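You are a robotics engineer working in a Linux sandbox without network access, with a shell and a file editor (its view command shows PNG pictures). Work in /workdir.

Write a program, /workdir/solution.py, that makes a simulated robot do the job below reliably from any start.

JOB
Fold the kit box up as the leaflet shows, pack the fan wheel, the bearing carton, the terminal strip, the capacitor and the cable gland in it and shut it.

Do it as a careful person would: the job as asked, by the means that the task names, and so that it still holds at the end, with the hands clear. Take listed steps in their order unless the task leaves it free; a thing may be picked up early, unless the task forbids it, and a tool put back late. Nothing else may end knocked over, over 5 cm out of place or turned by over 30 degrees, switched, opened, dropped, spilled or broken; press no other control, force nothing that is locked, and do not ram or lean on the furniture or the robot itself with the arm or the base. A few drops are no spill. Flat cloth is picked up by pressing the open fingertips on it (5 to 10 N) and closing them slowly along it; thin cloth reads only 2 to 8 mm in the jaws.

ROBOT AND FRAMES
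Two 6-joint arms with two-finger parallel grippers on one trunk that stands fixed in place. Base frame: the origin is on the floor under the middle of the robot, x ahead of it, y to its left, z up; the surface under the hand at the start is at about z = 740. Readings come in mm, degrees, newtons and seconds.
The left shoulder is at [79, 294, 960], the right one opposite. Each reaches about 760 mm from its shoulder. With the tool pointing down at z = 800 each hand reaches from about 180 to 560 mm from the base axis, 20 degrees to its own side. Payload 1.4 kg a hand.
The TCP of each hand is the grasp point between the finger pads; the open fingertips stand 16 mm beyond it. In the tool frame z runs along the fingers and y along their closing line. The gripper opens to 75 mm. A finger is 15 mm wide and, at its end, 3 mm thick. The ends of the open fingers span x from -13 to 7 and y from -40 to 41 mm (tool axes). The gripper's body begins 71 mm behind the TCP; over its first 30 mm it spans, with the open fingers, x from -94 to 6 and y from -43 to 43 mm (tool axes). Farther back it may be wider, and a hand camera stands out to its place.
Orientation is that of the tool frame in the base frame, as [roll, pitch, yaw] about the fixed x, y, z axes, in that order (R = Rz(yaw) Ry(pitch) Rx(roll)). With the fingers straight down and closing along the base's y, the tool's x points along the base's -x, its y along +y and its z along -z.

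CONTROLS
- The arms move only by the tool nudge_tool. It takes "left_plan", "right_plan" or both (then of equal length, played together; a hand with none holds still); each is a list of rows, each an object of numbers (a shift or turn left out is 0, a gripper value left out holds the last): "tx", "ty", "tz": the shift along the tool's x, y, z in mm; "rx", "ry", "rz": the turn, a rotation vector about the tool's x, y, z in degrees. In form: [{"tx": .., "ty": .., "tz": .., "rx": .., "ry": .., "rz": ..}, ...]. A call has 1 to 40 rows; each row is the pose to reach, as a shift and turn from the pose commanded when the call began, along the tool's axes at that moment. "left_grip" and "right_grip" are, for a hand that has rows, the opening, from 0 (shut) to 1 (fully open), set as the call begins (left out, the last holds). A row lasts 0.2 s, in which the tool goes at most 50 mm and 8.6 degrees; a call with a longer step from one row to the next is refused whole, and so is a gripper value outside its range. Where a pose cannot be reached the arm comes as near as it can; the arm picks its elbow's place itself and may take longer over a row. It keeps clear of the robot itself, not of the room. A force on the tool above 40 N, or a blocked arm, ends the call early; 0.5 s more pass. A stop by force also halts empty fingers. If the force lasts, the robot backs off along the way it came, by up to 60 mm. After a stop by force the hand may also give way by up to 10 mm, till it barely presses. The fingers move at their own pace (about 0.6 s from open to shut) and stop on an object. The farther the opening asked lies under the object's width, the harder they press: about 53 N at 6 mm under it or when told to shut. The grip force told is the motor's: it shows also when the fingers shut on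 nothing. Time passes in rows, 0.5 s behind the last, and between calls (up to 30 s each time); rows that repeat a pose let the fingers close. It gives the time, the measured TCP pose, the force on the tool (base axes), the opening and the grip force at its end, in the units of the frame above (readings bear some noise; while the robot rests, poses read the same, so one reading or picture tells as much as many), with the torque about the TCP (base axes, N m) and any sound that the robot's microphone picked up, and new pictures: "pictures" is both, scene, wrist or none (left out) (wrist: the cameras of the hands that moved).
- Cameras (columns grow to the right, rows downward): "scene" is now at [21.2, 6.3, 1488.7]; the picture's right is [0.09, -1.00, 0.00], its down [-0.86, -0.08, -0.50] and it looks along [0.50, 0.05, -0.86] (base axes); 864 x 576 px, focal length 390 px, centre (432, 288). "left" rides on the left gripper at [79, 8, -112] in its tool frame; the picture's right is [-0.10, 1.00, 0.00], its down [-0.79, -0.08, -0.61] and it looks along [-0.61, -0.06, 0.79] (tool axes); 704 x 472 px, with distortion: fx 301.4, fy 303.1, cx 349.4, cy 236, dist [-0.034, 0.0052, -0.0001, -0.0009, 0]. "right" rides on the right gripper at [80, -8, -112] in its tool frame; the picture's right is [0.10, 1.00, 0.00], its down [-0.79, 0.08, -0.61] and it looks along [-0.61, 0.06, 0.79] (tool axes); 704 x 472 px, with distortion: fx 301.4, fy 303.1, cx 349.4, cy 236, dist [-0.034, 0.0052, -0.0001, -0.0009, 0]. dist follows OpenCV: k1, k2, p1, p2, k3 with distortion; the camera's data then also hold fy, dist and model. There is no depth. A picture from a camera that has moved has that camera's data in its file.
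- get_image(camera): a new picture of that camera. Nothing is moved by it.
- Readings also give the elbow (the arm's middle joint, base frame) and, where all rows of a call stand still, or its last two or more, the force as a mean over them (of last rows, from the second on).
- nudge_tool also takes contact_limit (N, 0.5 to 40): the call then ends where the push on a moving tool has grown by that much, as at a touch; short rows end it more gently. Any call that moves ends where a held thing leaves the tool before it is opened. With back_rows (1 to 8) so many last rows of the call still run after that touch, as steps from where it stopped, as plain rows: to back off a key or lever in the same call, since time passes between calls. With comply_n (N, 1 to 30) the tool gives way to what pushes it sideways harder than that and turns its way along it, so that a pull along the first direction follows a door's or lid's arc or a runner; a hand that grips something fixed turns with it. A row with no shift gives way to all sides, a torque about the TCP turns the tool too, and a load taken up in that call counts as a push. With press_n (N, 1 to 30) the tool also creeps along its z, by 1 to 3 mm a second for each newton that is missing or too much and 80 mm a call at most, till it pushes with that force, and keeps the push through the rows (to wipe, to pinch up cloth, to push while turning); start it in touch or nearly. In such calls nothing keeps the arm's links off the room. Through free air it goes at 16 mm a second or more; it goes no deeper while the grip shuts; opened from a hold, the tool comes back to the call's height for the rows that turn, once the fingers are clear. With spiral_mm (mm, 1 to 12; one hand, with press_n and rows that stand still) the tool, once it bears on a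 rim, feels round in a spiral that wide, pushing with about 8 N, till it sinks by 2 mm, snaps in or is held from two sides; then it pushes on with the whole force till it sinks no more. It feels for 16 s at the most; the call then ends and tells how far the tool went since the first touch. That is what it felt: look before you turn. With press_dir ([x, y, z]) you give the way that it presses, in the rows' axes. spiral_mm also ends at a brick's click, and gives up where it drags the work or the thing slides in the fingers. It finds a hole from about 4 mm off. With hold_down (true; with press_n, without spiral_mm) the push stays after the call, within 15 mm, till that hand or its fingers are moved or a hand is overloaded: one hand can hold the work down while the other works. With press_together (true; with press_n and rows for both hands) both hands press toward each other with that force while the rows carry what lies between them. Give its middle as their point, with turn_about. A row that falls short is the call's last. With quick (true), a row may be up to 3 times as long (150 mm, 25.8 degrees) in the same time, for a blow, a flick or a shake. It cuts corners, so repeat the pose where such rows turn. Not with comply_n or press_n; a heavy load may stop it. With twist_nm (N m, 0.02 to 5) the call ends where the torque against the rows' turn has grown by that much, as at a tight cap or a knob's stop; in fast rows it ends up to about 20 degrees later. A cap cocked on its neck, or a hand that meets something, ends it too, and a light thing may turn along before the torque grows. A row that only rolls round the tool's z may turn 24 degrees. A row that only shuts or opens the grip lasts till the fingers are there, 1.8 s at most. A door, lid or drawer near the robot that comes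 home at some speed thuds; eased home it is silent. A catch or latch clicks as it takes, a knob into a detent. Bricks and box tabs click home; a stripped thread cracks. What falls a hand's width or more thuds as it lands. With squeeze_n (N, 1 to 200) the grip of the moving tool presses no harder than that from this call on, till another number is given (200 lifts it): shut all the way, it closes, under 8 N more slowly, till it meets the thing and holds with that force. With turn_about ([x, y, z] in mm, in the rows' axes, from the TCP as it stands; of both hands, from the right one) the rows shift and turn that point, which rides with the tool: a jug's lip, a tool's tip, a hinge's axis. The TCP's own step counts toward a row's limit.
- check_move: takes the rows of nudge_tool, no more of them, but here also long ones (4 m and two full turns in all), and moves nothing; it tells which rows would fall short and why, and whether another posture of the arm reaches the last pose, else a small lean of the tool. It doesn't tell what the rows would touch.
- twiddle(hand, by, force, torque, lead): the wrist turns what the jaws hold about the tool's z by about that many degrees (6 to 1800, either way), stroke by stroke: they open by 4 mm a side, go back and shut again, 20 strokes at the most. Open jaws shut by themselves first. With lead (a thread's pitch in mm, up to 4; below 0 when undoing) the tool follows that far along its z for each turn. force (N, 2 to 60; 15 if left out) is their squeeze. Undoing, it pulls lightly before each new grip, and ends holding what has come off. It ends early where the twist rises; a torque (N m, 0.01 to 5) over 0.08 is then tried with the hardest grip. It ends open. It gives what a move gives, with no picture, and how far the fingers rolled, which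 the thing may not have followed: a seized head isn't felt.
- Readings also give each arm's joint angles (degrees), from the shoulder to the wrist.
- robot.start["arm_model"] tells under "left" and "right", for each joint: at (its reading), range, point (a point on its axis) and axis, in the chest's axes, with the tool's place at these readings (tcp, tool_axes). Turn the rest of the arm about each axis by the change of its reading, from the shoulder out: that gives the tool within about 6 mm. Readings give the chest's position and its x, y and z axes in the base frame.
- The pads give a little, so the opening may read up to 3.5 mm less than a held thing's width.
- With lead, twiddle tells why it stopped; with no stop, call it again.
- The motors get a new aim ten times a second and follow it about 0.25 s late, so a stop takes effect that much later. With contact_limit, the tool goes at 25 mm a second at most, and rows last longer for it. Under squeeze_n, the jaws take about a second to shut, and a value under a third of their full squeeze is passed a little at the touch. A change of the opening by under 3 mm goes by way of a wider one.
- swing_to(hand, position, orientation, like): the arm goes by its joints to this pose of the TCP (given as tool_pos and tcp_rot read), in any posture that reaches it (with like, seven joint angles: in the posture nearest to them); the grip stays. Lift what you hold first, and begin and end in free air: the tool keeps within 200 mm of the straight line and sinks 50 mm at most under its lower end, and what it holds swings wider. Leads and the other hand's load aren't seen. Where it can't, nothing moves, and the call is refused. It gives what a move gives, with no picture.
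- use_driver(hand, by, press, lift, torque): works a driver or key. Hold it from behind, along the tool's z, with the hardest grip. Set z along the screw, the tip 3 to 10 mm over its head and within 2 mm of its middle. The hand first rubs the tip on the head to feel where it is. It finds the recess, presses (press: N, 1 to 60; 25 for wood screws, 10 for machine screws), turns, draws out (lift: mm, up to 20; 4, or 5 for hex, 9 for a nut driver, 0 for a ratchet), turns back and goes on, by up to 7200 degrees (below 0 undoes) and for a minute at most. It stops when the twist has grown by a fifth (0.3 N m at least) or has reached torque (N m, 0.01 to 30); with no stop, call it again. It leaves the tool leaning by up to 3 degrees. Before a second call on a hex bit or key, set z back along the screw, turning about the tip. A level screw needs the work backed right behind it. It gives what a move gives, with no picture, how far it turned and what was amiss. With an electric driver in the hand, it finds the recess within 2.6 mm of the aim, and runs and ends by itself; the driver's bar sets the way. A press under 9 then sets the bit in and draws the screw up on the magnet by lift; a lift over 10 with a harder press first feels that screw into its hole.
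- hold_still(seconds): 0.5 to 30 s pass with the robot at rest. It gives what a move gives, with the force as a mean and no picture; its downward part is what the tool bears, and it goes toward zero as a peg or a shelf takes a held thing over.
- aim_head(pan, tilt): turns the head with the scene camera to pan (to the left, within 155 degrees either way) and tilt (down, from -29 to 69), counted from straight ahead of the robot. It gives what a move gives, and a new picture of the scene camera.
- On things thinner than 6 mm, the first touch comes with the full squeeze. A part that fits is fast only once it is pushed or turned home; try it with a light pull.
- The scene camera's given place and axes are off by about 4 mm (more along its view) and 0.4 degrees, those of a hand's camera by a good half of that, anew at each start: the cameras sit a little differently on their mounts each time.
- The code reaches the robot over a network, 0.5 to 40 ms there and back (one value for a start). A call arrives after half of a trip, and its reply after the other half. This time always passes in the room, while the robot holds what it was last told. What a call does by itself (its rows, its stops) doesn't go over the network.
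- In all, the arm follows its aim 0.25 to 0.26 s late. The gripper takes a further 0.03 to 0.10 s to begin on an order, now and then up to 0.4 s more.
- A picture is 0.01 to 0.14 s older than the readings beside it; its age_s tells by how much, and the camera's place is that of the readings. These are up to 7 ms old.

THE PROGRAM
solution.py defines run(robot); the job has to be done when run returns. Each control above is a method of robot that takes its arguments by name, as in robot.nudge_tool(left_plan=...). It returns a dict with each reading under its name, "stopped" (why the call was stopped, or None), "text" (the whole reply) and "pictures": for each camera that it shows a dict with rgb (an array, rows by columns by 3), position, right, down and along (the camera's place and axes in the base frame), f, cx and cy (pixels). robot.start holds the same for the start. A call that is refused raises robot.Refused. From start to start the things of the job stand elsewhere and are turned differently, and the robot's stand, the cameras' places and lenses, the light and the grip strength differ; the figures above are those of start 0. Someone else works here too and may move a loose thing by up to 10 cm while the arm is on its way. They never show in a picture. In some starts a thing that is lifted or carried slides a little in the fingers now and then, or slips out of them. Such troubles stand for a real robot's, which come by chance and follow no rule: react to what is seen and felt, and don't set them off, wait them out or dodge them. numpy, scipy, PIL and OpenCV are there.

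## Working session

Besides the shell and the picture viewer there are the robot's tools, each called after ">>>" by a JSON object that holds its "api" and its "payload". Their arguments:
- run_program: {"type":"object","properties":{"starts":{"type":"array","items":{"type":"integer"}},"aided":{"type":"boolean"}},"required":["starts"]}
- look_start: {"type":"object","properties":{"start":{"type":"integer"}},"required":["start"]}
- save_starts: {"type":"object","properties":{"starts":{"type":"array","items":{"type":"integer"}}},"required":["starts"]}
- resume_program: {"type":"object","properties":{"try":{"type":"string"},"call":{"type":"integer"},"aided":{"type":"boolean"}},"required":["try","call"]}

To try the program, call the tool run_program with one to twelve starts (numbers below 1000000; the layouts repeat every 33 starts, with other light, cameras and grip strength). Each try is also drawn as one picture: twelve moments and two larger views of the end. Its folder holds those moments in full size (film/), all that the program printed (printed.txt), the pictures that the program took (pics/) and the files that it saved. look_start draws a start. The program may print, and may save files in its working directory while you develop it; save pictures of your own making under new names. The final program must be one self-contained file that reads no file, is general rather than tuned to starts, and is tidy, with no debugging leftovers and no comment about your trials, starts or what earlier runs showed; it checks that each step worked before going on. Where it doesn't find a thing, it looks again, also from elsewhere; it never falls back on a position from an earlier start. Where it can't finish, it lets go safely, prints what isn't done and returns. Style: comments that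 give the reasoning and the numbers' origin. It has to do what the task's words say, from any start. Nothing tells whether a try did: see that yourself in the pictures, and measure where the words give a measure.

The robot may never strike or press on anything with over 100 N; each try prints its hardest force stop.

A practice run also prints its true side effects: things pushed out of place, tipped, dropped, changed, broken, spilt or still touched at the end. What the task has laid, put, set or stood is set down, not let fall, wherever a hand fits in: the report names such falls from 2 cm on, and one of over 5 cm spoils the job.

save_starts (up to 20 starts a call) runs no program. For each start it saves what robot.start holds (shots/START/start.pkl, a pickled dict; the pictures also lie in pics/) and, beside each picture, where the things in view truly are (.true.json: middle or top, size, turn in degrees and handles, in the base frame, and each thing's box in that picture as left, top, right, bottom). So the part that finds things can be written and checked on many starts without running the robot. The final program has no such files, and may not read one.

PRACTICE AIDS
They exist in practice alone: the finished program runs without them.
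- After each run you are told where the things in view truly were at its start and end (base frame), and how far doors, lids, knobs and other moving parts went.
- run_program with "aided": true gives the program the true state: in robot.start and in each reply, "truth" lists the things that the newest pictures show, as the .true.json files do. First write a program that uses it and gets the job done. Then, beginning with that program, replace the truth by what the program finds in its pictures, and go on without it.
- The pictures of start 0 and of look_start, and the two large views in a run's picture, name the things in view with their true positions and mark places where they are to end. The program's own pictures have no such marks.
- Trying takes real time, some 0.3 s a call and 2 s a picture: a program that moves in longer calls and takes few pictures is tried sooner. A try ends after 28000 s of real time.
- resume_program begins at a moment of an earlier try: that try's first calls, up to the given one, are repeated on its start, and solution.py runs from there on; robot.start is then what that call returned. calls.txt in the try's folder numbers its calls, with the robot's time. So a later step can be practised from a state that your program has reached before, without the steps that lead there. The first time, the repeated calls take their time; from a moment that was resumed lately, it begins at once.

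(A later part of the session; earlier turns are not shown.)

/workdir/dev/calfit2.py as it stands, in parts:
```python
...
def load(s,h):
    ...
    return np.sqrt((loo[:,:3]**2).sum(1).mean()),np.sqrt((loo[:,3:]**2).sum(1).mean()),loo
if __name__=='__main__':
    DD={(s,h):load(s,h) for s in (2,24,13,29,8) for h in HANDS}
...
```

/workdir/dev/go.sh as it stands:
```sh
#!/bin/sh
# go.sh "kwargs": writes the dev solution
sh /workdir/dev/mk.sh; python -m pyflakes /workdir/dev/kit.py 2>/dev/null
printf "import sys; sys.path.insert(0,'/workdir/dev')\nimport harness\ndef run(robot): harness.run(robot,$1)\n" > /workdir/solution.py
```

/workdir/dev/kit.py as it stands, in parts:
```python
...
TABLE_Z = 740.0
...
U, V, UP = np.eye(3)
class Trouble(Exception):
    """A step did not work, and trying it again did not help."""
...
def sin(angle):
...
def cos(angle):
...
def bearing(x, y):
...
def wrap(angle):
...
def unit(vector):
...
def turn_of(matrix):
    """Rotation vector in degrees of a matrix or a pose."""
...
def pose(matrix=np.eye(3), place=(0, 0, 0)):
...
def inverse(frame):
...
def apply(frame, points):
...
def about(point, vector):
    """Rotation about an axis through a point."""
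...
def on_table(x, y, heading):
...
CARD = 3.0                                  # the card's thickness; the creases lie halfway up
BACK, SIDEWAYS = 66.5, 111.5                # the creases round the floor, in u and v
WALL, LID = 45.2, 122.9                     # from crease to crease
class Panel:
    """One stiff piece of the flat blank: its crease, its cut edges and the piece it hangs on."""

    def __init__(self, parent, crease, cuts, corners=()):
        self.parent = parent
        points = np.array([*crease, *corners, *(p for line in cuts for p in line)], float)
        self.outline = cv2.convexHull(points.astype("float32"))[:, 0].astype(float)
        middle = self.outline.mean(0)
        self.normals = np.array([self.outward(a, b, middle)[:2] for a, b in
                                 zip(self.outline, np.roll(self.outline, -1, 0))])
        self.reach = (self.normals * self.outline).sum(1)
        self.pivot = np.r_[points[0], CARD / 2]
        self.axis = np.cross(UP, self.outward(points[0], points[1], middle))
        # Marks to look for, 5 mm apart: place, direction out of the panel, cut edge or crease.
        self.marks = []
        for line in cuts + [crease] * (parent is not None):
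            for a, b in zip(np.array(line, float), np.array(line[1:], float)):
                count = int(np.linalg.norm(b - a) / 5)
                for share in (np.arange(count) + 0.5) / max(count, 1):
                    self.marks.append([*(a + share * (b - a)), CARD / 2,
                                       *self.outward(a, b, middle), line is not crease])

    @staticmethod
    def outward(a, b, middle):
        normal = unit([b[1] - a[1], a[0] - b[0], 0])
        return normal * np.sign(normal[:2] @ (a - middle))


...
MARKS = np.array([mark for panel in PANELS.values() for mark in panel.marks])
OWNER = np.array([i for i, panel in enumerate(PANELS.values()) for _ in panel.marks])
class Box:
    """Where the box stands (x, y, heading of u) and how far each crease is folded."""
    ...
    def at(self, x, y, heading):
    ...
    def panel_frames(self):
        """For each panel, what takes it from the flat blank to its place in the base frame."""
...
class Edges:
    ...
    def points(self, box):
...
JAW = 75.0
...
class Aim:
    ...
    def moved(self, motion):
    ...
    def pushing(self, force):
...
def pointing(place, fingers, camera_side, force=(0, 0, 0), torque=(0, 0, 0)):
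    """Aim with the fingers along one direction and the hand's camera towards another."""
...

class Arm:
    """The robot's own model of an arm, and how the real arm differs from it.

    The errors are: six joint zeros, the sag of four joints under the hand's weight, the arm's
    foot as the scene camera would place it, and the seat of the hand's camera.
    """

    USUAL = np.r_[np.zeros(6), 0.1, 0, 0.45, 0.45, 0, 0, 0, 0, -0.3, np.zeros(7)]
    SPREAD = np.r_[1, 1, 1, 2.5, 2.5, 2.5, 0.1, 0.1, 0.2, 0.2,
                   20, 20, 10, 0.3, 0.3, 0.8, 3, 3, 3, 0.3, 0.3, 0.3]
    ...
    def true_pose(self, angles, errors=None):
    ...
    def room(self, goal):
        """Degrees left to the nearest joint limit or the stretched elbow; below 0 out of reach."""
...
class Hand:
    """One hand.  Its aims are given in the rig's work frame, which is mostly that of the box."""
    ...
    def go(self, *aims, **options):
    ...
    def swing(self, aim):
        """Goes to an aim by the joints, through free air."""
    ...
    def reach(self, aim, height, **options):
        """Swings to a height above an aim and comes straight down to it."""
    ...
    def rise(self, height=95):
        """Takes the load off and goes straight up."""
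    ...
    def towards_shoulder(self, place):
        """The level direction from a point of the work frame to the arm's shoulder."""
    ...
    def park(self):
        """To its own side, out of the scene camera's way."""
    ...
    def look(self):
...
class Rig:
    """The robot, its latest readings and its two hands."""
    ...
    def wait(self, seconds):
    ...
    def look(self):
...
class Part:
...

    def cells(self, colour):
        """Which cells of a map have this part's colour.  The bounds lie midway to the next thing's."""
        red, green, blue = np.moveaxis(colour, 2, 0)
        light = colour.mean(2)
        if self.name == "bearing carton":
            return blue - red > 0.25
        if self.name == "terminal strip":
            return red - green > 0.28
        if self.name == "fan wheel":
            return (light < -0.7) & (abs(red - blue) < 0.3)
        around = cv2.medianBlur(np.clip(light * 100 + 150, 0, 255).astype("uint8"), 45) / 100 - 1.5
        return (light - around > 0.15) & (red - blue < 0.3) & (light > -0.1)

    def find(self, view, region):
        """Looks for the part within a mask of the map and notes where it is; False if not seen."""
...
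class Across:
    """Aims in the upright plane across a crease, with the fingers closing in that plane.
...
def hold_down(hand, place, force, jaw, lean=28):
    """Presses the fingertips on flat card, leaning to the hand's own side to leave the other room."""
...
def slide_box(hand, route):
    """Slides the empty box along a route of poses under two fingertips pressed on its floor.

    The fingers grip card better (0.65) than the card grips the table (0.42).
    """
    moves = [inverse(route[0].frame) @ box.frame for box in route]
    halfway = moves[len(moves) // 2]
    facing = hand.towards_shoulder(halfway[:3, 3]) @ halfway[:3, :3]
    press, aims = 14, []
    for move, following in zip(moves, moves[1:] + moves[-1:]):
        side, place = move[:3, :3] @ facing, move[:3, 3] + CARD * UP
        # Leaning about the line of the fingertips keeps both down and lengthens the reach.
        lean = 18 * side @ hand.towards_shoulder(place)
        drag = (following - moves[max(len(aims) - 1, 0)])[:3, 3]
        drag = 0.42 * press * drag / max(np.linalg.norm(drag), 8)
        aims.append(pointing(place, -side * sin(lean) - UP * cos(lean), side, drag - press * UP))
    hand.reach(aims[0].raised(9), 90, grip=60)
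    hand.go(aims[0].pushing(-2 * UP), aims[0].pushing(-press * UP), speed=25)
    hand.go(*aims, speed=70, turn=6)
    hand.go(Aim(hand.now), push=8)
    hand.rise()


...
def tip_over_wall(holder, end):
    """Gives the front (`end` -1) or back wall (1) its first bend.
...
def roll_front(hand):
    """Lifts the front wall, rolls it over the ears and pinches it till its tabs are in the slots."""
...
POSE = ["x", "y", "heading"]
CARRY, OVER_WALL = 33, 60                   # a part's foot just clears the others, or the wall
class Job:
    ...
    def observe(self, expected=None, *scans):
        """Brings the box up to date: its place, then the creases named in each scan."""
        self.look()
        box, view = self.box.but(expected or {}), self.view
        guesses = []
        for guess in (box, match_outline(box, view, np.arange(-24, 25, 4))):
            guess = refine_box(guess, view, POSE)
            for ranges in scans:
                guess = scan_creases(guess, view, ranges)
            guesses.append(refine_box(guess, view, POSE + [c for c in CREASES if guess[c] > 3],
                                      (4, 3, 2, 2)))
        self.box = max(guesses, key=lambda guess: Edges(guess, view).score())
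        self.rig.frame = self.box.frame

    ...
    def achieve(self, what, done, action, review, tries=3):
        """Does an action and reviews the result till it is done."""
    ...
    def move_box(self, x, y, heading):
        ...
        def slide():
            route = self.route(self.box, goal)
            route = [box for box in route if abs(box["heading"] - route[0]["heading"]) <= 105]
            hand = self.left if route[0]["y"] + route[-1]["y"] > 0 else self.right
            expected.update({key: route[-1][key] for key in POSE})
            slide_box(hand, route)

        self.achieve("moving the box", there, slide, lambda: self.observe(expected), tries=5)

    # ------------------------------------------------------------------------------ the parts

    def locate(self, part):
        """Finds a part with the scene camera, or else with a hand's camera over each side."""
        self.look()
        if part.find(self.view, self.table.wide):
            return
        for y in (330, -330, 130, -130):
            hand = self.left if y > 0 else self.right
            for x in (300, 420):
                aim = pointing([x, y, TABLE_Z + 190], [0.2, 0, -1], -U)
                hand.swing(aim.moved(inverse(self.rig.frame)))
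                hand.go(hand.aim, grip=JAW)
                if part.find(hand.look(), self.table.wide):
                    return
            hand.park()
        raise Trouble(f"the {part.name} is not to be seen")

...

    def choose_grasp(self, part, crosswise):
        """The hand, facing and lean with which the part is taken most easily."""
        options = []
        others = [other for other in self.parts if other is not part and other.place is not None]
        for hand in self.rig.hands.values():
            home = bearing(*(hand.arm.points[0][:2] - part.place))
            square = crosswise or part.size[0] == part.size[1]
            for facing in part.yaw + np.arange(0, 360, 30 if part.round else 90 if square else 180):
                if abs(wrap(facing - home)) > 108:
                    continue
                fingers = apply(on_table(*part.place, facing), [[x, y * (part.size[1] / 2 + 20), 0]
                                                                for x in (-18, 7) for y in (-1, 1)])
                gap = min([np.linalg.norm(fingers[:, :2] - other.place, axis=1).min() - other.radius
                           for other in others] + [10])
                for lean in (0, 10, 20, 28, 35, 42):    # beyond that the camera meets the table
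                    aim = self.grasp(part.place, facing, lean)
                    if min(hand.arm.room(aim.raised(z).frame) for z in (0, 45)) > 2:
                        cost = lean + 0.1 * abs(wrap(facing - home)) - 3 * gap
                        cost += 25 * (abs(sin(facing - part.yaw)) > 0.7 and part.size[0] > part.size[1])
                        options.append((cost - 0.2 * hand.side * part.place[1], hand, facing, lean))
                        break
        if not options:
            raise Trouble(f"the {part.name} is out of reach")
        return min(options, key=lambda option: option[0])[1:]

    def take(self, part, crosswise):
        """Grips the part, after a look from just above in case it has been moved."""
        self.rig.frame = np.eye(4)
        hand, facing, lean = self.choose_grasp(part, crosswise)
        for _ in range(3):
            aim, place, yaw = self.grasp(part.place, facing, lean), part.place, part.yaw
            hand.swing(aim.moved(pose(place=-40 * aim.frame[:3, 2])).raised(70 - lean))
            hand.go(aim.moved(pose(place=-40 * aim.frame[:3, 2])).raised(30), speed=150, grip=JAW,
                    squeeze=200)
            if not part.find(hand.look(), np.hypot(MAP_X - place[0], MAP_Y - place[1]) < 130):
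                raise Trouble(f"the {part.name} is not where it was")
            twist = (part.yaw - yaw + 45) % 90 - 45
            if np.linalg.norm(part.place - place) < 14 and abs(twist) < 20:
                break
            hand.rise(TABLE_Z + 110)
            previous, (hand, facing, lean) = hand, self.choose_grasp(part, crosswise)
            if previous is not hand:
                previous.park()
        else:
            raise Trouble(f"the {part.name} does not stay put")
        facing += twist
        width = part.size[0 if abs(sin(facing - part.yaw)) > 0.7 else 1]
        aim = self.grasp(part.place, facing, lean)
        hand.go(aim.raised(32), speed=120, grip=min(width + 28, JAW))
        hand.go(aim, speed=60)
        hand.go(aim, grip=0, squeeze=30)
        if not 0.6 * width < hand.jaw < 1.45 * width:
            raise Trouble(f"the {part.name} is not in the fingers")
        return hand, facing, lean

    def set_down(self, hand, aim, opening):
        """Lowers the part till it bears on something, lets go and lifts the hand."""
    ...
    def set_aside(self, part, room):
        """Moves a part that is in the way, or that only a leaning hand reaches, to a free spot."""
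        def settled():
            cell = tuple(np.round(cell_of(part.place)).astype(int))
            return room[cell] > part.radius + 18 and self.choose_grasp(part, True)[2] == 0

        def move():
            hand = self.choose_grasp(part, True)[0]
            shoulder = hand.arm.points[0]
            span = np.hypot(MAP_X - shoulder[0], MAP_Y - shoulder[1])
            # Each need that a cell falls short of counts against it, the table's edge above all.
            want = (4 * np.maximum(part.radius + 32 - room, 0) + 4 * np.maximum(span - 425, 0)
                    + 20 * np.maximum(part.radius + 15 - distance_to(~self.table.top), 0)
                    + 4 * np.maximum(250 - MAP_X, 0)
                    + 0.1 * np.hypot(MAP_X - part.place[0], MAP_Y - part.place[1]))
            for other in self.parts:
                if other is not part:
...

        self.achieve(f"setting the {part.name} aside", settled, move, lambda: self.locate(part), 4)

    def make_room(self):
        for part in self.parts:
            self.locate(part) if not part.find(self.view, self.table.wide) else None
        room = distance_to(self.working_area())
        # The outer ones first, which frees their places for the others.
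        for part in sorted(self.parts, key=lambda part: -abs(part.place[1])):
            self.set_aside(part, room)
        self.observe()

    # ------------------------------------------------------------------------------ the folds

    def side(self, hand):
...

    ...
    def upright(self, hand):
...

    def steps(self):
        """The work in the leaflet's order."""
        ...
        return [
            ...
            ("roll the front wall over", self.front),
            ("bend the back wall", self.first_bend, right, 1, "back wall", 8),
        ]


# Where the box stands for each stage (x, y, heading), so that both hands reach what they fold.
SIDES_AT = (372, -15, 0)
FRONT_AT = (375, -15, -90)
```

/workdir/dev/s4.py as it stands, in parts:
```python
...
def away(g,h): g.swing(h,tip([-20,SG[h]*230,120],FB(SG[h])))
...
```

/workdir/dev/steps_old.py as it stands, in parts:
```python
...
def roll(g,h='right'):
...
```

View /workdir/pics/a.png

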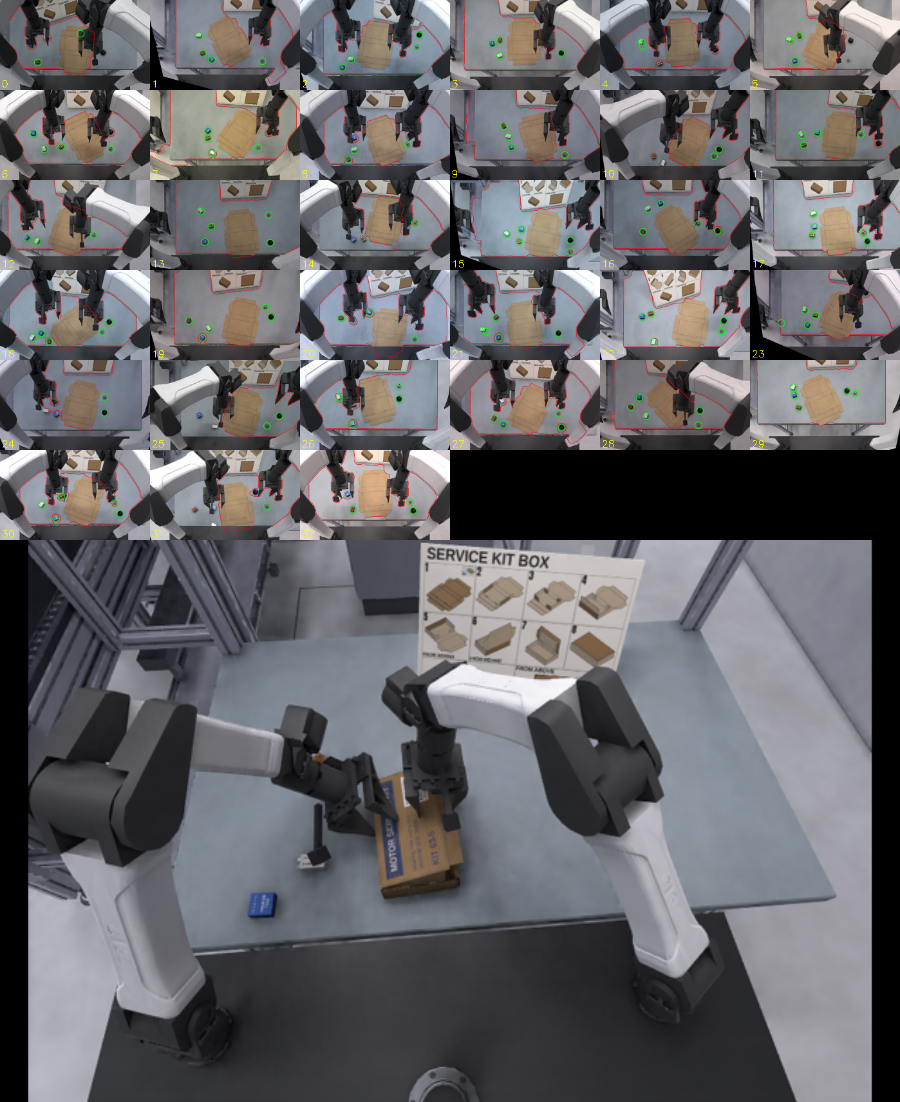

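```bash
cd /workdir; cat > src/h_lid.py <<'EOF'
# ---------------------------------------------------------------------------------- the lid

class Lid:
    """The lid in the box frame, from the back wall's angle and the lid's own slope."""

    def __init__(self, back, slope):
        self.back, self.slope = back, slope
        self.hinge = np.array([BACK + WALL * cos(back), 0, CARD / 2 + WALL * sin(back)])
        self.up = np.array([cos(slope), 0, sin(slope)])
        self.inward = np.array([-sin(slope), 0, cos(slope)])

    @classmethod
    def of(cls, box):
        return cls(box["back wall"], box["back wall"] + box["lid"])

    def towards(self, back, slope, share):
        return Lid(self.back + share * (back - self.back), self.slope + share * (slope - self.slope))

    def wing(self, side, angle, slant, along, tilt=0, clear=0):
        """Pinches a wing `along` mm from the hinge, the fingers `slant` degrees off its crease.

        With a `tilt` the jaws stand that much farther round than the wing, and bend it as they
        shut.  `clear` draws the hand back along its fingers.
        """
        out = side * cos(angle) * V + sin(angle) * self.inward
        place = self.hinge + 107 * side * V + along * self.up + 20 * out
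        behind = cos(slant) * self.up + sin(slant) * out
        aim = pointing(place + clear * behind, -behind, cos(slant) * out - sin(slant) * self.up)
        return aim.moved(about(place, side * tilt * self.up))

    def flap(self, side, angle, tilt=0, clear=0):
        out = cos(angle) * self.up + sin(angle) * self.inward
        place = self.hinge + LID * self.up + 66 * side * V + 14 * out
        return pointing(place + clear * out, -out, side * V).moved(about(place, -tilt * V))


def pinch(hand, aim, clear, jaw):
    """Slips the open fingers over a panel's edge and shuts them; `aim` takes the clearance."""
    hand.swing(aim(clear).raised(max(0, 70 - aim(clear).frame[2, 3])))
    hand.go(aim(clear), speed=120, grip=jaw)
    hand.go(aim(0), speed=80)
    hand.go(aim(0), grip=0, squeeze=200)
    if hand.jaw < 1:
        raise Trouble("there is no card between the fingers")


def unpinch(hand, aim):
    """Lets go of the lid where it rests by itself, and takes both hands away."""
    hand.go(aim(0), speed=80, turn=7)
    hand.go(aim(0), grip=30)
    hand.go(aim(60), speed=120)
    hand.park()
    hand.other.rise(100)


def raise_lid(hand, box):
    """Lifts lid and back wall by a wing, and then bends the crease between them."""
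    lid, angle = Lid.of(box), box[f"{hand.name} wing"]
    tilt = max(28 - angle, 0)

    def held(back, slope, force=(0, 0, 0), clear=0):
        return Lid(back, slope).wing(hand.side, 26, 80, 62, clear=clear).pushing(force)

    hold_down(hand.other, (-20, 45 * hand.side), -25 * UP, 30)
    pinch(hand, lambda clear: lid.wing(hand.side, angle, 80, 62, tilt, clear), 42, 40)
    path = [lid.towards(90, 90, share) for share in np.linspace(0.2, 1, 5)]
    hand.go(*(held(on.back, on.slope, on.slope / 36 * on.inward + 2 * on.up) for on in path),
            speed=80, turn=7)
    hand.rig.wait(8)
    hand.go(held(60, 90, -2 * UP), held(27, 92, -6 * UP), speed=80, turn=7)
    hand.rig.wait(8)
    unpinch(hand, lambda clear: held(44, 76, clear=clear))


def fold_wing(hand, box):
    """Pinches the wing on this hand's side and twists it inward about its crease."""
    lid, angle, raised = Lid.of(box), box[f"{hand.name} wing"], Lid(57, 97)
    tilt = max(25 - angle, 0)

    def held(on, angle, tilt=0, clear=0):
        return on.wing(hand.side, angle, 38, 82, tilt, clear)

    hold_down(hand.other, (-25, -62 * hand.side), -25 * UP, 12)
    pinch(hand, lambda clear: held(lid, angle, tilt, clear), 55, 50)
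    # The wrist turns far enough only while the lid is drawn upright.
    hand.go(*(held(lid.towards(raised.back, raised.slope, share),
                   angle + tilt + share * (100 - angle - tilt)) for share in np.linspace(0, 1, 7)[1:]),
            *(held(raised, a) for a in range(110, 151, 10)), speed=80, turn=7)
    hand.rig.wait(8)
    hand.go(*(held(raised, a) for a in (137, 123, 110)), speed=80, turn=7)
    unpinch(hand, lambda clear: held(Lid(lid.back, lid.slope + 2), 88, clear=clear))


def fold_flap(hand, box):
    lid, angle = Lid.of(box), box["flap"]
    tilt = max(42 - angle, 0)
    hold_down(hand.other, (-25, -62 * hand.side), -25 * UP, 12)
    pinch(hand, lambda clear: lid.flap(hand.side, angle, tilt, clear), 45, 50)
    hand.go(*(lid.towards(38, 62, share).flap(hand.side, angle + tilt + share * (108 - angle - tilt))
              for share in np.linspace(0, 1, 7)[1:]), speed=80, turn=7)
    hand.rig.wait(8)
    hand.go(Lid(40, 70).flap(hand.side, 85), speed=80, turn=7)
    unpinch(hand, lambda clear: lid.flap(hand.side, 60, clear=clear))


def carry_box(hand, route):
    """Takes the box by its double front wall and slides it along a route of poses."""
    side = -V * np.sign(hand.towards_shoulder(np.zeros(3))[1] * -1)
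    grasp = pointing([-63, 0, 24], -side * sin(14) - UP * cos(14), side)
    hand.reach(grasp, 90, grip=36)
    hand.go(grasp, grip=0, squeeze=200)
    if hand.jaw < 5:
        raise Trouble("the front wall is not between the fingers")
    hand.go(*(grasp.raised(1).moved(inverse(route[0].frame) @ box.frame) for box in route),
            speed=80, turn=6)
    hand.go(hand.aim, grip=34)
    hand.go(hand.aim.moved(pose(place=-60 * hand.aim.frame[:3, 2])), speed=120)


FORK = 60                                   # the opening of the hand behind the box


def lower_lid(front, back):
    """One hand stands before the box as a stop.  The other comes from behind with open fingers:
    the lower pushes the back wall up, and the upper brings the lid down till the wings are in."""
    def stop(force):
        return front.aim(1, 28, -45, (-force, 0))

    def fork(out, z, lean, inward, down=0):
        return back.aim(out, z, lean, (-inward, -down), FORK)

    front.hand.swing(front.aim(14, 90, -45))
    front.hand.go(front.aim(12, 28, -45), stop(0), speed=80, grip=0)
    back.hand.swing(fork(125, 70, -70, 0))
    back.hand.go(fork(110, 35, -72, 0), speed=100, grip=FORK)
    front.hand.rig.move({front.hand: [stop(1), stop(4), stop(7)],
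                         back.hand: [fork(45, 33, -72, 1), fork(15, 33, -72, 4), fork(0, 35, -72, 7)]},
                        speed=50)
    front.hand.rig.move({front.hand: [stop(7), stop(5), stop(3)],
                         back.hand: [fork(0, 35, -55, 7, 1), fork(0, 35, -45, 5, 3),
                                     fork(0, 35, -36, 3, 4)]})


def tuck_flap(front, back):
    """With one finger on the lid and the other on the flap, the front hand pushes the flap in
    behind the front wall and the lid home, while the other hand backs the box."""
    rig, jaw = front.hand.rig, 50
    # The back wall as it is felt is surer than as it was seen.
    felt = np.clip(back.outer_finger + 1, -15, 15) * U
    front.point, back.point = front.point + felt, back.point + felt

    def stop(force, down=2):
        return back.aim(0, 35, -40, (-force, -down), FORK)

    def fork(slope, lean, reach, inward=0, down=0):
        """The inner finger on the lid at this slope, the outer one `reach` from the hinge."""
        along = reach - jaw * cos(lean + slope)
        out = along * cos(slope) + jaw * cos(lean) - BACK - 68
        z = 48.2 + along * sin(slope) - jaw * sin(lean)
        return front.aim(out, z, -lean, (-inward, -down), jaw)

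    def both(forks, stops, **options):
        rig.move({front.hand: forks, back.hand: stops}, **options)

    both([front.aim(30, 35, -40), front.aim(35, 120, -15)], [stop(0, 3)], speed=100)
    both([fork(46, 0, 140), fork(32, 0, 136, 0, 1), fork(22, 5, 134, 1, 2)],
         [stop(0, 3), stop(0, 1), stop(1, 0)], grip=jaw)
    both([fork(22, 5, 120, 7, 2)], [stop(7, 0)])
    both([fork(11, 12, 120, 7, 4)], [stop(7, 0)])
    both([fork(4, 0, 124, 4, 12)], [stop(7, 0)])
    # The outer finger now goes out past the front wall, so that the inner one can press home.
    both([fork(8, -3, 130), fork(22, 5, 150), fork(20, 12, 163), fork(10, 12, 163, 0, 2)], [stop(0, 0)])
    both([fork(0, 12, 163, 0, 5), fork(0, 12, 163, 2, 10)], [stop(0, 0), stop(6, 0)])
    rig.wait(5)
    both([fork(0, 12, 163), fork(30, 12, 170)], [stop(0, 0), back.aim(25, 60, -40, jaw=FORK)])


def shut_lid(left, right):
    front, back = Across(left, (-68, 0), -U), Across(right, (68, 0), U)
    lower_lid(front, back)
    tuck_flap(front, back)


EOF
python - <<'EOF'
import re
p='/workdir/src/h_lid.py'; s=open(p).read()
s=s.replace("side = -V * np.sign(hand.towards_shoulder(np.zeros(3))[1] * -1)","side = hand.side * V")
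open(p,'w').write(s)
p='/workdir/src/g_folds.py'; s=open(p).read()
old=s[s.index("    press, aims = 14, []"):s.index("    hand.reach(aims[0].raised(9), 90, grip=60)")]
new='''    press, aims = 14, []
    for before, move in zip(moves, moves[1:]):
        side, place = move[:3, :3] @ facing, move[:3, 3] + CARD * UP
        # Leaning about the line of the fingertips keeps both down and lengthens the reach.
        lean = 18 * side @ hand.towards_shoulder(place)
        # The table's friction is shared between the shift and the turn of a 35 mm patch.
        step, turn = (move - before)[:3, 3], 35 * np.radians(turn_of(inverse(before) @ move)[2])
        drag = 0.42 * press * unit([*step[:2], turn]) * [1, 1, 0]
        aims.append(pointing(place, -side * sin(lean) - UP * cos(lean), side, drag - press * UP))
    start = aims[0].moved(inverse(moves[1]))
    hand.reach(start.raised(9), 90, grip=60)
    hand.go(start.pushing(-2 * UP), start.pushing(-press * UP), speed=25)
'''
s=s.replace(old,new).replace('''    hand.reach(aims[0].raised(9), 90, grip=60)
    hand.go(aims[0].pushing(-2 * UP), aims[0].pushing(-press * UP), speed=25)
''','')
s=s.replace("    hand.rise()\n","    hand.rise()\n")
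if not s.endswith("\n\n\n"): s=s.rstrip("\n")+"\n\n\n"
open(p,'w').write(s)

p='/workdir/src/d_arm.py'; s=open(p).read()
s=s.replace('''class Arm:
    """The robot's own''','''def clearance(aim, jaw, points):
    """The least distance from the hand at an aim to any of the points; the hand as six blocks."""
    inner = jaw / 2
    blocks = np.array([[(-13, inner, -25), (7, inner + 7, 0)],              # fingertip
                       [(-25, inner, -87), (7, inner + 16, -25)],           # finger
                       [(-94, 0, -220), (6, 43, -87)],                      # body
                       [(0, 0, -155), (100, 28, -108)]])                    # camera
    local = apply(inverse(aim.frame), points)
    local[:, 1] = abs(local[:, 1])
    outside = np.maximum(blocks[:, None, 0] - local, local - blocks[:, None, 1])
    return (np.linalg.norm(np.maximum(outside, 0), axis=2) + np.minimum(outside.max(2), 0)).min()


class Arm:
    """The robot's own''').replace("the hand as six blocks","below 0 within it")
open(p,'w').write(s)

p='/workdir/src/b_box.py'; s=open(p).read()
s=s.rstrip('\n')+'''

    def edge_points(self):
        frames = self.panel_frames()[OWNER]
        return np.einsum("nij,nj->ni", frames[:, :3, :3], MARKS[:, :3]) + frames[:, :3, 3]


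'''
open(p,'w').write(s)

p='/workdir/src/j_job.py'; s=open(p).read()
s=s.replace('''            hand = self.left if route[0]["y"] + route[-1]["y"] > 0 else self.right
            expected.update({key: route[-1][key] for key in POSE})
            slide_box(hand, route)
''','''            expected.update({key: route[-1][key] for key in POSE})
            if self.box["inner wall"] > 75:
                carry_box(self.right, route)
            else:
                slide_box(self.left if route[0]["y"] + route[-1]["y"] > 0 else self.right, route)
''')
old=s[s.index("    def choose_grasp"):s.index("    def take(")]
new='''    def inside(self, part):
        u, v, _ = apply(inverse(self.box.frame), [*part.place, TABLE_Z])
        return abs(u) < BACK and abs(v) < SIDEWAYS

    def choose_grasp(self, part, crosswise):
        """The hand, facing and lean with which the part is taken most easily."""
        options, floor = [], CARD * self.inside(part)
        things = np.concatenate([self.box.edge_points()] + [other.skin() for other in self.parts
                                                            if other is not part])
        for hand in self.rig.hands.values():
            home = bearing(*(hand.arm.points[0][:2] - part.place))
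            square = crosswise or part.size[0] == part.size[1]
            for facing in part.yaw + np.arange(0, 360, 30 if part.round else 90 if square else 180):
                if abs(wrap(facing - home)) > 108:
                    continue
                for lean in (0, 10, 20, 28, 35, 42):    # beyond that the camera meets the table
                    aim = self.grasp(part.place, facing, lean, floor)
                    if min(hand.arm.room(aim.raised(z).frame) for z in (0, 45)) > 2:
                        gap = min(clearance(aim, part.width(facing) + 20, things), 14)
                        cost = lean + 0.1 * abs(wrap(facing - home)) - 4 * gap + part.width(facing)
                        options.append((cost - 0.2 * hand.side * part.place[1], hand, facing, lean, gap))
                        break
        if not options:
            raise Trouble(f"the {part.name} is out of reach")
        return min(options, key=lambda option: option[0])[1:]

'''
s=s.replace(old,new)
s=s.replace("hand, facing, lean = self.choose_grasp(part, crosswise)\n        for _","hand, facing, lean, gap = self.choose_grasp(part, crosswise)\n        for _")
s=s.replace("previous, (hand, facing, lean) = hand","previous, (hand, facing, lean, gap) = hand")
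s=s.replace('''        width = part.size[0 if abs(sin(facing - part.yaw)) > 0.7 else 1]
        aim = self.grasp(part.place, facing, lean)
        hand.go(aim.raised(32), speed=120, grip=min(width + 28, JAW))
''','''        width = part.width(facing)
        aim = self.grasp(part.place, facing, lean, CARD * self.inside(part))
        hand.go(aim.raised(55), speed=120, grip=min(width + np.clip(14 + gap, 8, 28), JAW))
''')
s=s.replace('''            self.locate(part) if not part.find(self.view, self.table.wide) else None
''','''            if not part.find(self.view, self.table.wide):
                self.locate(part)
''')
s=s.replace('''    # ------------------------------------------------------------------------------ the folds
''','''    def footprint(self, part):
        """The least and the greatest u and v of a part."""
        corners = apply(inverse(self.box.frame), part.corners(part.place, part.yaw, [0]))[:, :2]
        return corners.min(0), corners.max(0)

    def free_berth(self, part):
        """The part's berth, moved as far as the parts in the box make it needful."""
        spots = np.mgrid[-30:45:2, -84:85:2].reshape(2, -1).T
        half = part.size[1::-1] / 2
        low, high = np.array(STOWAGE)
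        gap = np.minimum(spots - half - low, high - half - spots).min(1)
        for other in self.parts:
            if other is not part and self.inside(other):
                low, high = self.footprint(other)
                apart = np.maximum(low - spots, spots - high) - half - [8, 0]   # 8 for a finger
                gap = np.minimum(gap, apart.max(1))
        return spots[np.argmin(np.linalg.norm(spots - part.berth, axis=1) + 20 * np.maximum(6 - gap, 0))]

    def pack(self, part):
        def packed():
            low, high = self.footprint(part)
            return (low > STOWAGE[0]).all() and (high < STOWAGE[1]).all()

        def move():
            hand, _, lean = self.take(part, False)
            frame, facing = self.box.frame, self.box["heading"] + 90 * hand.side
            berth = self.grasp(apply(frame, [*self.free_berth(part), 0]), facing, lean, CARD)
            path = [hand.aim.raised(CARRY), berth.raised(CARRY)]
            if not self.inside(part):
                # It stays low till it is beside the box, so that it has not far to fall.
                side = np.sign(apply(inverse(frame), [*part.place, TABLE_Z])[1])
                gate = self.grasp(apply(frame, [0, side * (SIDEWAYS + 55), 0]), facing, lean)
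                path[1:] = [gate.raised(CARRY), gate.raised(OVER_WALL), berth.raised(OVER_WALL - CARD)]
            hand.go(*path, speed=130, turn=8)
            self.set_down(hand, berth, 9)

        def review():
            self.observe()
            self.locate(part)

        self.locate(part)
        self.achieve(f"packing the {part.name}", packed, move, review, 5)

    # ------------------------------------------------------------------------------ the folds
''')
s=s.replace('''        self.look()
        if part.find(self.view, self.table.wide):
            return
        for y in''','''        if part.find(self.view, self.table.wide):
            return
        for y in''')
s=s.replace('''            if not part.find(self.view, self.table.wide):
                self.locate(part)
''','''            self.locate(part)
''')
s=s.replace('''        self.achieve(f"setting the {part.name} aside", settled, move, lambda: self.locate(part), 4)
''','''        self.achieve(f"setting the {part.name} aside", settled, move, lambda: self.review(part), 4)
''')
s=s.replace('''        def review():
            self.observe()
            self.locate(part)

        self.locate(part)
        self.achieve(f"packing the {part.name}", packed, move, review, 5)''','''        self.locate(part)
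        self.achieve(f"packing the {part.name}", packed, move, lambda: self.review(part), 5)''')
s=s.replace('''    @staticmethod
    def grasp(''','''    def review(self, part):
        self.observe()
        self.locate(part)

    @staticmethod
    def grasp(''')
s=s.replace('''            self.set_aside(part, room)
        self.observe()
''','''            self.set_aside(part, room)
''')
s=s.replace('''    def steps(self):''','''    def observe_lid(self, expected, *scans):
        """As `observe`, after a search over the two creases that carry the lid."""
        self.observe(expected, {"back wall": np.arange(10, 70, 7), "lid": np.arange(0, 65, 7)}, *scans)

    def lid(self):
        self.achieve("raising the lid", lambda: Lid.of(self.box).slope > 58,
                     lambda: raise_lid(self.right, self.box),
                     lambda: self.observe_lid({"back wall": 44, "lid": 31}))

    def wing(self, hand):
        name = f"{hand.name} wing"
        self.achieve(f"folding the {name}", lambda: self.box[name] > 72, lambda: fold_wing(hand, self.box),
                     lambda: self.observe_lid({name: 86}, {name: np.arange(0, 115, 6)}))

    def flap(self):
        self.achieve("folding the flap", lambda: self.box["flap"] > 45,
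                     lambda: fold_flap(self.right, self.box),
                     lambda: self.observe_lid({"flap": 60}, {"flap": np.arange(0, 100, 6)}))

    def shut(self):
        closed = dict.fromkeys(["back wall", "lid", "flap", "left wing", "right wing"], 90)
        self.achieve("shutting the lid", lambda: Lid.of(self.box).slope > 174,
                     lambda: shut_lid(self.left, self.right), lambda: self.observe(closed), 1)

    def steps(self):''')
s=s.replace('''self.first_bend, right, 1, "back wall", 8),
''','''self.first_bend, right, 1, "back wall", 8),
            ("turn the box back", self.move_box, *PACK_AT),
            ("raise the back wall and the lid", self.lid),
            ("fold in the left wing", self.wing, left),
            ("fold in the right wing", self.wing, right),
            ("fold the flap", self.flap),
            *((f"pack the {part.name}", self.pack, part) for part in self.parts),
            ("turn the lid to the right hand", self.move_box, *SHUT_AT),
            ("shut the lid", self.shut),
''')
s+='''PACK_AT = (345, 5, 0)
SHUT_AT = (375, -20, -90)
STOWAGE = (-48, -102), (63, 102)            # the floor (u, v) that the flap and the wings leave free
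'''
open(p,'w').write(s)

p='/workdir/src/f_parts.py'; s=open(p).read()
s=s.replace('''    def cells(self, colour):''','''    def width(self, facing):
        """Its width between the fingers of a hand with the camera towards `facing`."""
        return self.size[0 if abs(sin(facing - self.yaw)) > 0.7 else 1]

    def skin(self):
        """Points round its top edge."""
        corners = self.corners(self.place, self.yaw, self.size[2:])
        return np.concatenate(np.linspace(corners, np.roll(corners, 1, 0), 7))

    def cells(self, colour):''')
open(p,'w').write(s)
EOF
sh dev/go.sh "resume=('075_start2',71),stop='turn the box back',film=('bend the','roll the')"
cat > dev/dry.py <<'EOF'
"""kinematic dry run of the primitives: least joint room per step, for the arm models of several starts"""
import sys,pickle; sys.path.insert(0,'/workdir/dev')
import kit; from kit import *
np.set_printoptions(precision=0,suppress=True,linewidth=200)
class Fake:
    Refused=KeyError
    def __init__(s,start): s.start=start
rec=[]
def setup(start):
    rig=Rig(Fake(pickle.load(open(f'/workdir/shots/{start}/start.pkl','rb'))))
    rig.call=lambda *a,**k: rec.append(None)
    return rig
Hand.now=property(lambda s:s.aim.frame); JW=[3]; Hand.jaw=property(lambda s:JW[0])
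def note(h):
    q=h.posture; L=h.arm.limits; m=np.minimum(q-L[:,0],L[:,1]-q); m[2]=min(m[2],q[2]-20); miss=np.linalg.norm((h.arm.true_pose(q)-h.goal.frame)[:3,3])
    fr=sys._getframe(2)
    while fr.f_code.co_name in('move','go','swing','reach','rise','park','<dictcomp>','nc','sw','both','pinch','unpinch'): fr=fr.f_back
    rec.append((m.min() if miss<1 else -miss,h.name[0],int(m.argmin()),fr.f_code.co_name,fr.f_lineno))
NC,SW=Hand.next_command,Hand.swing
def nc(s,g): r=NC(s,g); note(s); return r
def sw(s,a): SW(s,a); note(s)
Hand.next_command,Hand.swing=nc,sw
def run(rig,at,name,f,jaw=3):
    rec.clear(); rig.frame=on_table(*at); JW[0]=jaw; e=''
    for h in rig.hands.values(): h.park()
    try: f()
    except Trouble as t: e=str(t)
    R=[r for r in rec if r]; w=min(R); return '%s:%d calls %.0f%s%d@%s%d %s'%(name,len(rec)-len(R),*w,e)
if __name__=='__main__':
  for s in map(int,sys.argv[1:]):
    rig=setup(s); l,r=rig.left,rig.right; print(s,l.arm.points[0],r.arm.points[0])
    B=lambda at,**k: Box({q.replace('_',' '):v for q,v in k.items()}).at(*at)
    route=lambda a,b:[B(np.array(a)+t*(np.array(b)-a)) for t in np.linspace(0,1,13)]
    for a in [(FRONT_AT,'tipF',lambda:tip_over_wall(l,-1)),(FRONT_AT,'roll',lambda:roll_front(l)),(FRONT_AT,'tipB',lambda:tip_over_wall(r,1)),
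      (FRONT_AT,'carry',lambda:carry_box(r,route(FRONT_AT,PACK_AT)),9),(PACK_AT,'raise',lambda:raise_lid(r,B(PACK_AT,back_wall=15))),
      (PACK_AT,'wingL',lambda:fold_wing(l,B(PACK_AT,back_wall=44,lid=31))),(PACK_AT,'wingR',lambda:fold_wing(r,B(PACK_AT,back_wall=38,lid=31))),
      (PACK_AT,'flap',lambda:fold_flap(r,B(PACK_AT,back_wall=36,lid=32))),(PACK_AT,'carry',lambda:carry_box(r,route(PACK_AT,SHUT_AT)),9),(SHUT_AT,'shut',lambda:shut_lid(l,r),60)]:
        print('  ',run(rig,*a))
EOF
python dev/dry.py 2 0 13
```

```text
2 [ 60. 300. 919.] [  60. -300.  919.]
   tipF:16 calls 10l3@run25 
   roll:21 calls 10l3@run25 
   tipB:15 calls 10l3@run25 
   carry:8 calls 10l3@run25 
   raise:18 calls 10r3@raise_lid1319 
   wingL:17 calls 10l3@fold_wing1338 
   wingR:17 calls 10r3@fold_wing1338 
   flap:17 calls 10l3@run25 
   carry:7 calls 10l3@run25 
   shut:16 calls 10r3@run25 
0 [ 60. 300. 919.] [  60. -300.  919.]
   tipF:16 calls 10r3@run25 
   roll:21 calls 10r3@roll_front1238 
   tipB:15 calls 10l3@run25 
   carry:8 calls 10r3@run25 
   raise:18 calls 10r3@raise_lid1319 
   wingL:17 calls 10l3@fold_wing1338 
   wingR:17 calls 10r3@fold_wing1338 
   flap:17 calls 10r3@fold_flap1350 
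   carry:7 calls 10l3@run25 
   shut:16 calls 10r3@run25 
13 [ 60. 300. 919.] [  60. -300.  919.]
   tipF:16 calls 10l3@run25 
   roll:21 calls 10l3@run25 
   tipB:15 calls 10l3@run25 
   carry:8 calls 10l3@run25 
   raise:18 calls 10r3@raise_lid1319 
   wingL:17 calls 10l3@fold_wing1338 
   wingR:17 calls 10r3@fold_wing1338 
   flap:17 calls 10l3@run25 
   carry:7 calls 10l3@run25 
   shut:16 calls 10r3@run25 
```

```bash
cd /workdir; sed -i "s/    fr=sys._getframe(2)/    fr=sys._getframe(2)\n    if fr.f_code.co_name=='park': return/" dev/dry.py; python dev/dry.py 2
```

```text
2 [ 60. 300. 919.] [  60. -300.  919.]
   tipF:16 calls 19r3@tip_over_wall1200 
   roll:21 calls 26l3@roll_front1245 
   tipB:15 calls 13l3@tip_over_wall1200 
   carry:8 calls 33r3@carry_box1357 
   raise:18 calls 12r3@raise_lid1317 
   wingL:17 calls 12l5@fold_wing1333 
   wingR:17 calls 10r5@fold_wing1333 
   flap:17 calls 24r3@fold_flap1345 
   carry:7 calls 36r3@carry_box1364 
   shut:16 calls 16r4@lower_lid1383 
```

>>> {"api": "resume_program", "payload": {"try": "075_start2", "call": 71, "aided": true}}

```text
start 2: the program ran to its end; ended at 278 s after 80 calls; force stops 0; side effects: none; picture: runs/076_start2/film.png
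truly, at the start (base frame, mm): kit box middle [417.0, -13.0, 741.0], turned -98.0 degrees; fan wheel middle [566.0, -423.0, 749.0], turned -169.0 degrees; kit box inside top [418.0, -13.0, 743.0], turned -98.0 degrees; bearing carton middle [265.0, 294.0, 748.0], turned 178.0 degrees; terminal strip middle [558.0, 206.0, 751.0], turned -131.0 degrees; capacitor middle [339.0, 214.0, 749.0], turned 88.0 degrees; cable gland middle [454.0, -399.0, 751.0], turned 80.0 degrees; kit box right front ear middle [307.0, -133.0, 741.0], turned to -0.0 degrees (shut 90.0, open 0.0); kit box left front ear middle [344.0, 132.0, 741.0], turned to -0.0 degrees (shut 90.0, open 0.0); kit box right side middle [398.0, -146.0, 741.0], turned to 0.0 degrees (shut 90.0, open 0.0); kit box front wall middle [328.0, -1.0, 741.0], turned to -0.0 degrees (shut 90.0, open 0.0); kit box wall top middle [303.0, 3.0, 741.0], turned to -0.0 degrees (shut 90.0, open 0.0); kit box inner wall middle [277.0, 6.0, 741.0], turned to -0.0 degrees (shut 90.0, open 0.0); kit box left side middle [435.0, 120.0, 741.0], turned to 0.0 degrees (shut 90.0, open 0.0); kit box right back ear middle [486.0, -158.0, 741.0], turned to 0.0 degrees (shut 90.0, open 0.0); kit box left back ear middle [523.0, 108.0, 741.0], turned to 0.0 degrees (shut 90.0, open 0.0)
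truly, at the end (base frame, mm): kit box middle [534.0, -125.0, 742.0], turned -92.0 degrees; fan wheel middle [566.0, -423.0, 749.0], turned -169.0 degrees; kit box inside top [536.0, -125.0, 743.0], turned -92.0 degrees; bearing carton middle [265.0, 294.0, 748.0], turned 178.0 degrees; terminal strip middle [474.0, 227.0, 751.0], turned 170.0 degrees; capacitor middle [339.0, 214.0, 749.0], turned 88.0 degrees; cable gland middle [454.0, -399.0, 751.0], turned 80.0 degrees; kit box right front ear middle [438.0, -240.0, 764.0], turned to -12.2 degrees (shut 90.0, open 0.0); kit box right side middle [529.0, -238.0, 764.0], turned to 85.9 degrees (shut 90.0, open 0.0)
truly, parts that move: kit box right front ear turns from 90 (shut) to 0 (open) degrees: -0 at the start, -27.9 to -0 on the way, -12.2 at the end; kit box left front ear turns from 90 (shut) to 0 (open) degrees: -0 at the start, -27.9 to 20.6 on the way, 20.5 at the end; kit box right side turns from 90 (shut) to 0 (open) degrees: 0 at the start, 0 to 146.1 on the way, 85.9 at the end; kit box front wall turns from 90 (shut) to 0 (open) degrees: -0 at the start, -2.2 to 0.2 on the way, -2.2 at the end; kit box wall top turns from 90 (shut) to 0 (open) degrees: -0 at the start, -0.1 to 0.5 on the way, 0.5 at the end; kit box inner wall turns from 90 (shut) to 0 (open) degrees: -0 at the start, -0 to 1.5 on the way, 1.5 at the end; kit box left side turns from 90 (shut) to 0 (open) degrees: 0 at the start, 0 to 146.5 on the way, 100.4 at the end; kit box right back ear turns from 90 (shut) to 0 (open) degrees: 0 at the start, -27.9 to 0.3 on the way, -12.3 at the end
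folding the left front ear: the left hand cannot reach; looking again
FAILED fold in the left front ear @129 call 151 Trouble('folding the left front ear did not work')
end (540,-114,-2) ls=88 lfe=4 rs=87
```

```bash
cd /workdir; cut -c1-200 runs/076_start2/log.txt | awk '/^==|OBS|took|STOP|slide_box/ || ($1>125 && $1<140)'
```

```text
== 72 lay the blank straight
73 swing slide_box:1077
74 nudge slide_box:1077 |r aim[0 0 12] got[-0.4 2.5 14.8] rot[0 0 0] F[0 0 0] jaw60.1
75 nudge slide_box:1078 |r aim[0 0 3] got[-4.8 -2.4 3. ] rot[-1 1 0] F[2 -2 -14] jaw60.1
76 nudge slide_box:1079 |r aim[-48 -19 3] got[-52. -22.2 1.6] rot[0 1 0] F[-4 -2 -11] jaw60.1
77 nudge slide_box:1080 |r aim[-52 -22 2] got[-45.5 -19.5 5.6] rot[1 -1 0] F[-1 -2 0] jaw60.1
78 nudge slide_box:1081 |r aim[-52 -22 2] got[-47.6 -18.9 5.5] rot[1 -1 0] F[-1 -1 0] jaw60.1
79 nudge slide_box:1081 |r aim[-52 -22 95] got[-52.6 -25.2 91.3] rot[0 0 0] F[0 0 0] jaw60.1
  OBS (383,-15,-4)  ag0.98  ERR x+5 y+10 h+0
   took 9 calls 24s cpu 1s
== 81 fold up the left side
  OBS (383,-15,-4) ls=89 ag0.84  ERR x+5 y+10 h+0 lfe+13
   took 24 calls 83s cpu 2s
== 105 fold up the right side
126 nudge fold_side:1137 |l aim[15 70 95] got[12.3 70.3 92.2] rot[0 0 0] F[0 0 0] jaw52.0
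127 swing observe:1454
128 swing observe:1454
129 get_i
  OBS (384,-14,-4) ls=89 rs=87 ag0.68  ERR x+6 y+11 h+0 rfe+12 lfe+13 rbe+12
   took 24 calls 90s cpu 2s
== 129 fold in the left front ear
130 swing fold_ear:1169
131 nudge fold_ear:1169 |l aim[-93 138 14] got[-90.9 137. 14.6] rot[0 0 0] F[0 1 0] jaw0.0
132 nudge fold_ear:1170 |l aim[-38 89 14] got[-34.7 96.3 16.5] rot[1 -1 0] F[-1 1 0] jaw0.0
133 hold_ fold_ear:1172
134 nudge fold_ear:1173 |l aim[-79 82 90] got[-77.3 82.7 87. ] rot[0 0 0] F[0 -1 1] jaw0.0
135 swing observe:1454
136 get_i
  OBS (422,-72,7) ls=88 lfe=-8 rs=87 ag0.76  ERR x+6 y+10 h+1 rfe+12 rbe+12
137 swing fold_ear:1169
138 nudge fold_ear:1169 |l aim[-93 138 14] got[-93. 136.8 14.7] rot[0 0 0] F[0 0 -1] jaw0.0
139 nudge fold_ear:1170 |l aim[-38 89 14] got[-39.6 99. 21.1] rot[2 0 -1] F[2 -3 -1] jaw0.0
  OBS (472,-108,14) ls=85 lfe=2 rs=88 ag0.81  ERR x+6 y+10 h+0 rfe+12
  OBS (540,-114,-2) ls=88 lfe=4 rs=87 ag0.72  ERR x+6 y+11 h-0 rfe+12
   took 22 calls 105s cpu 5s
```

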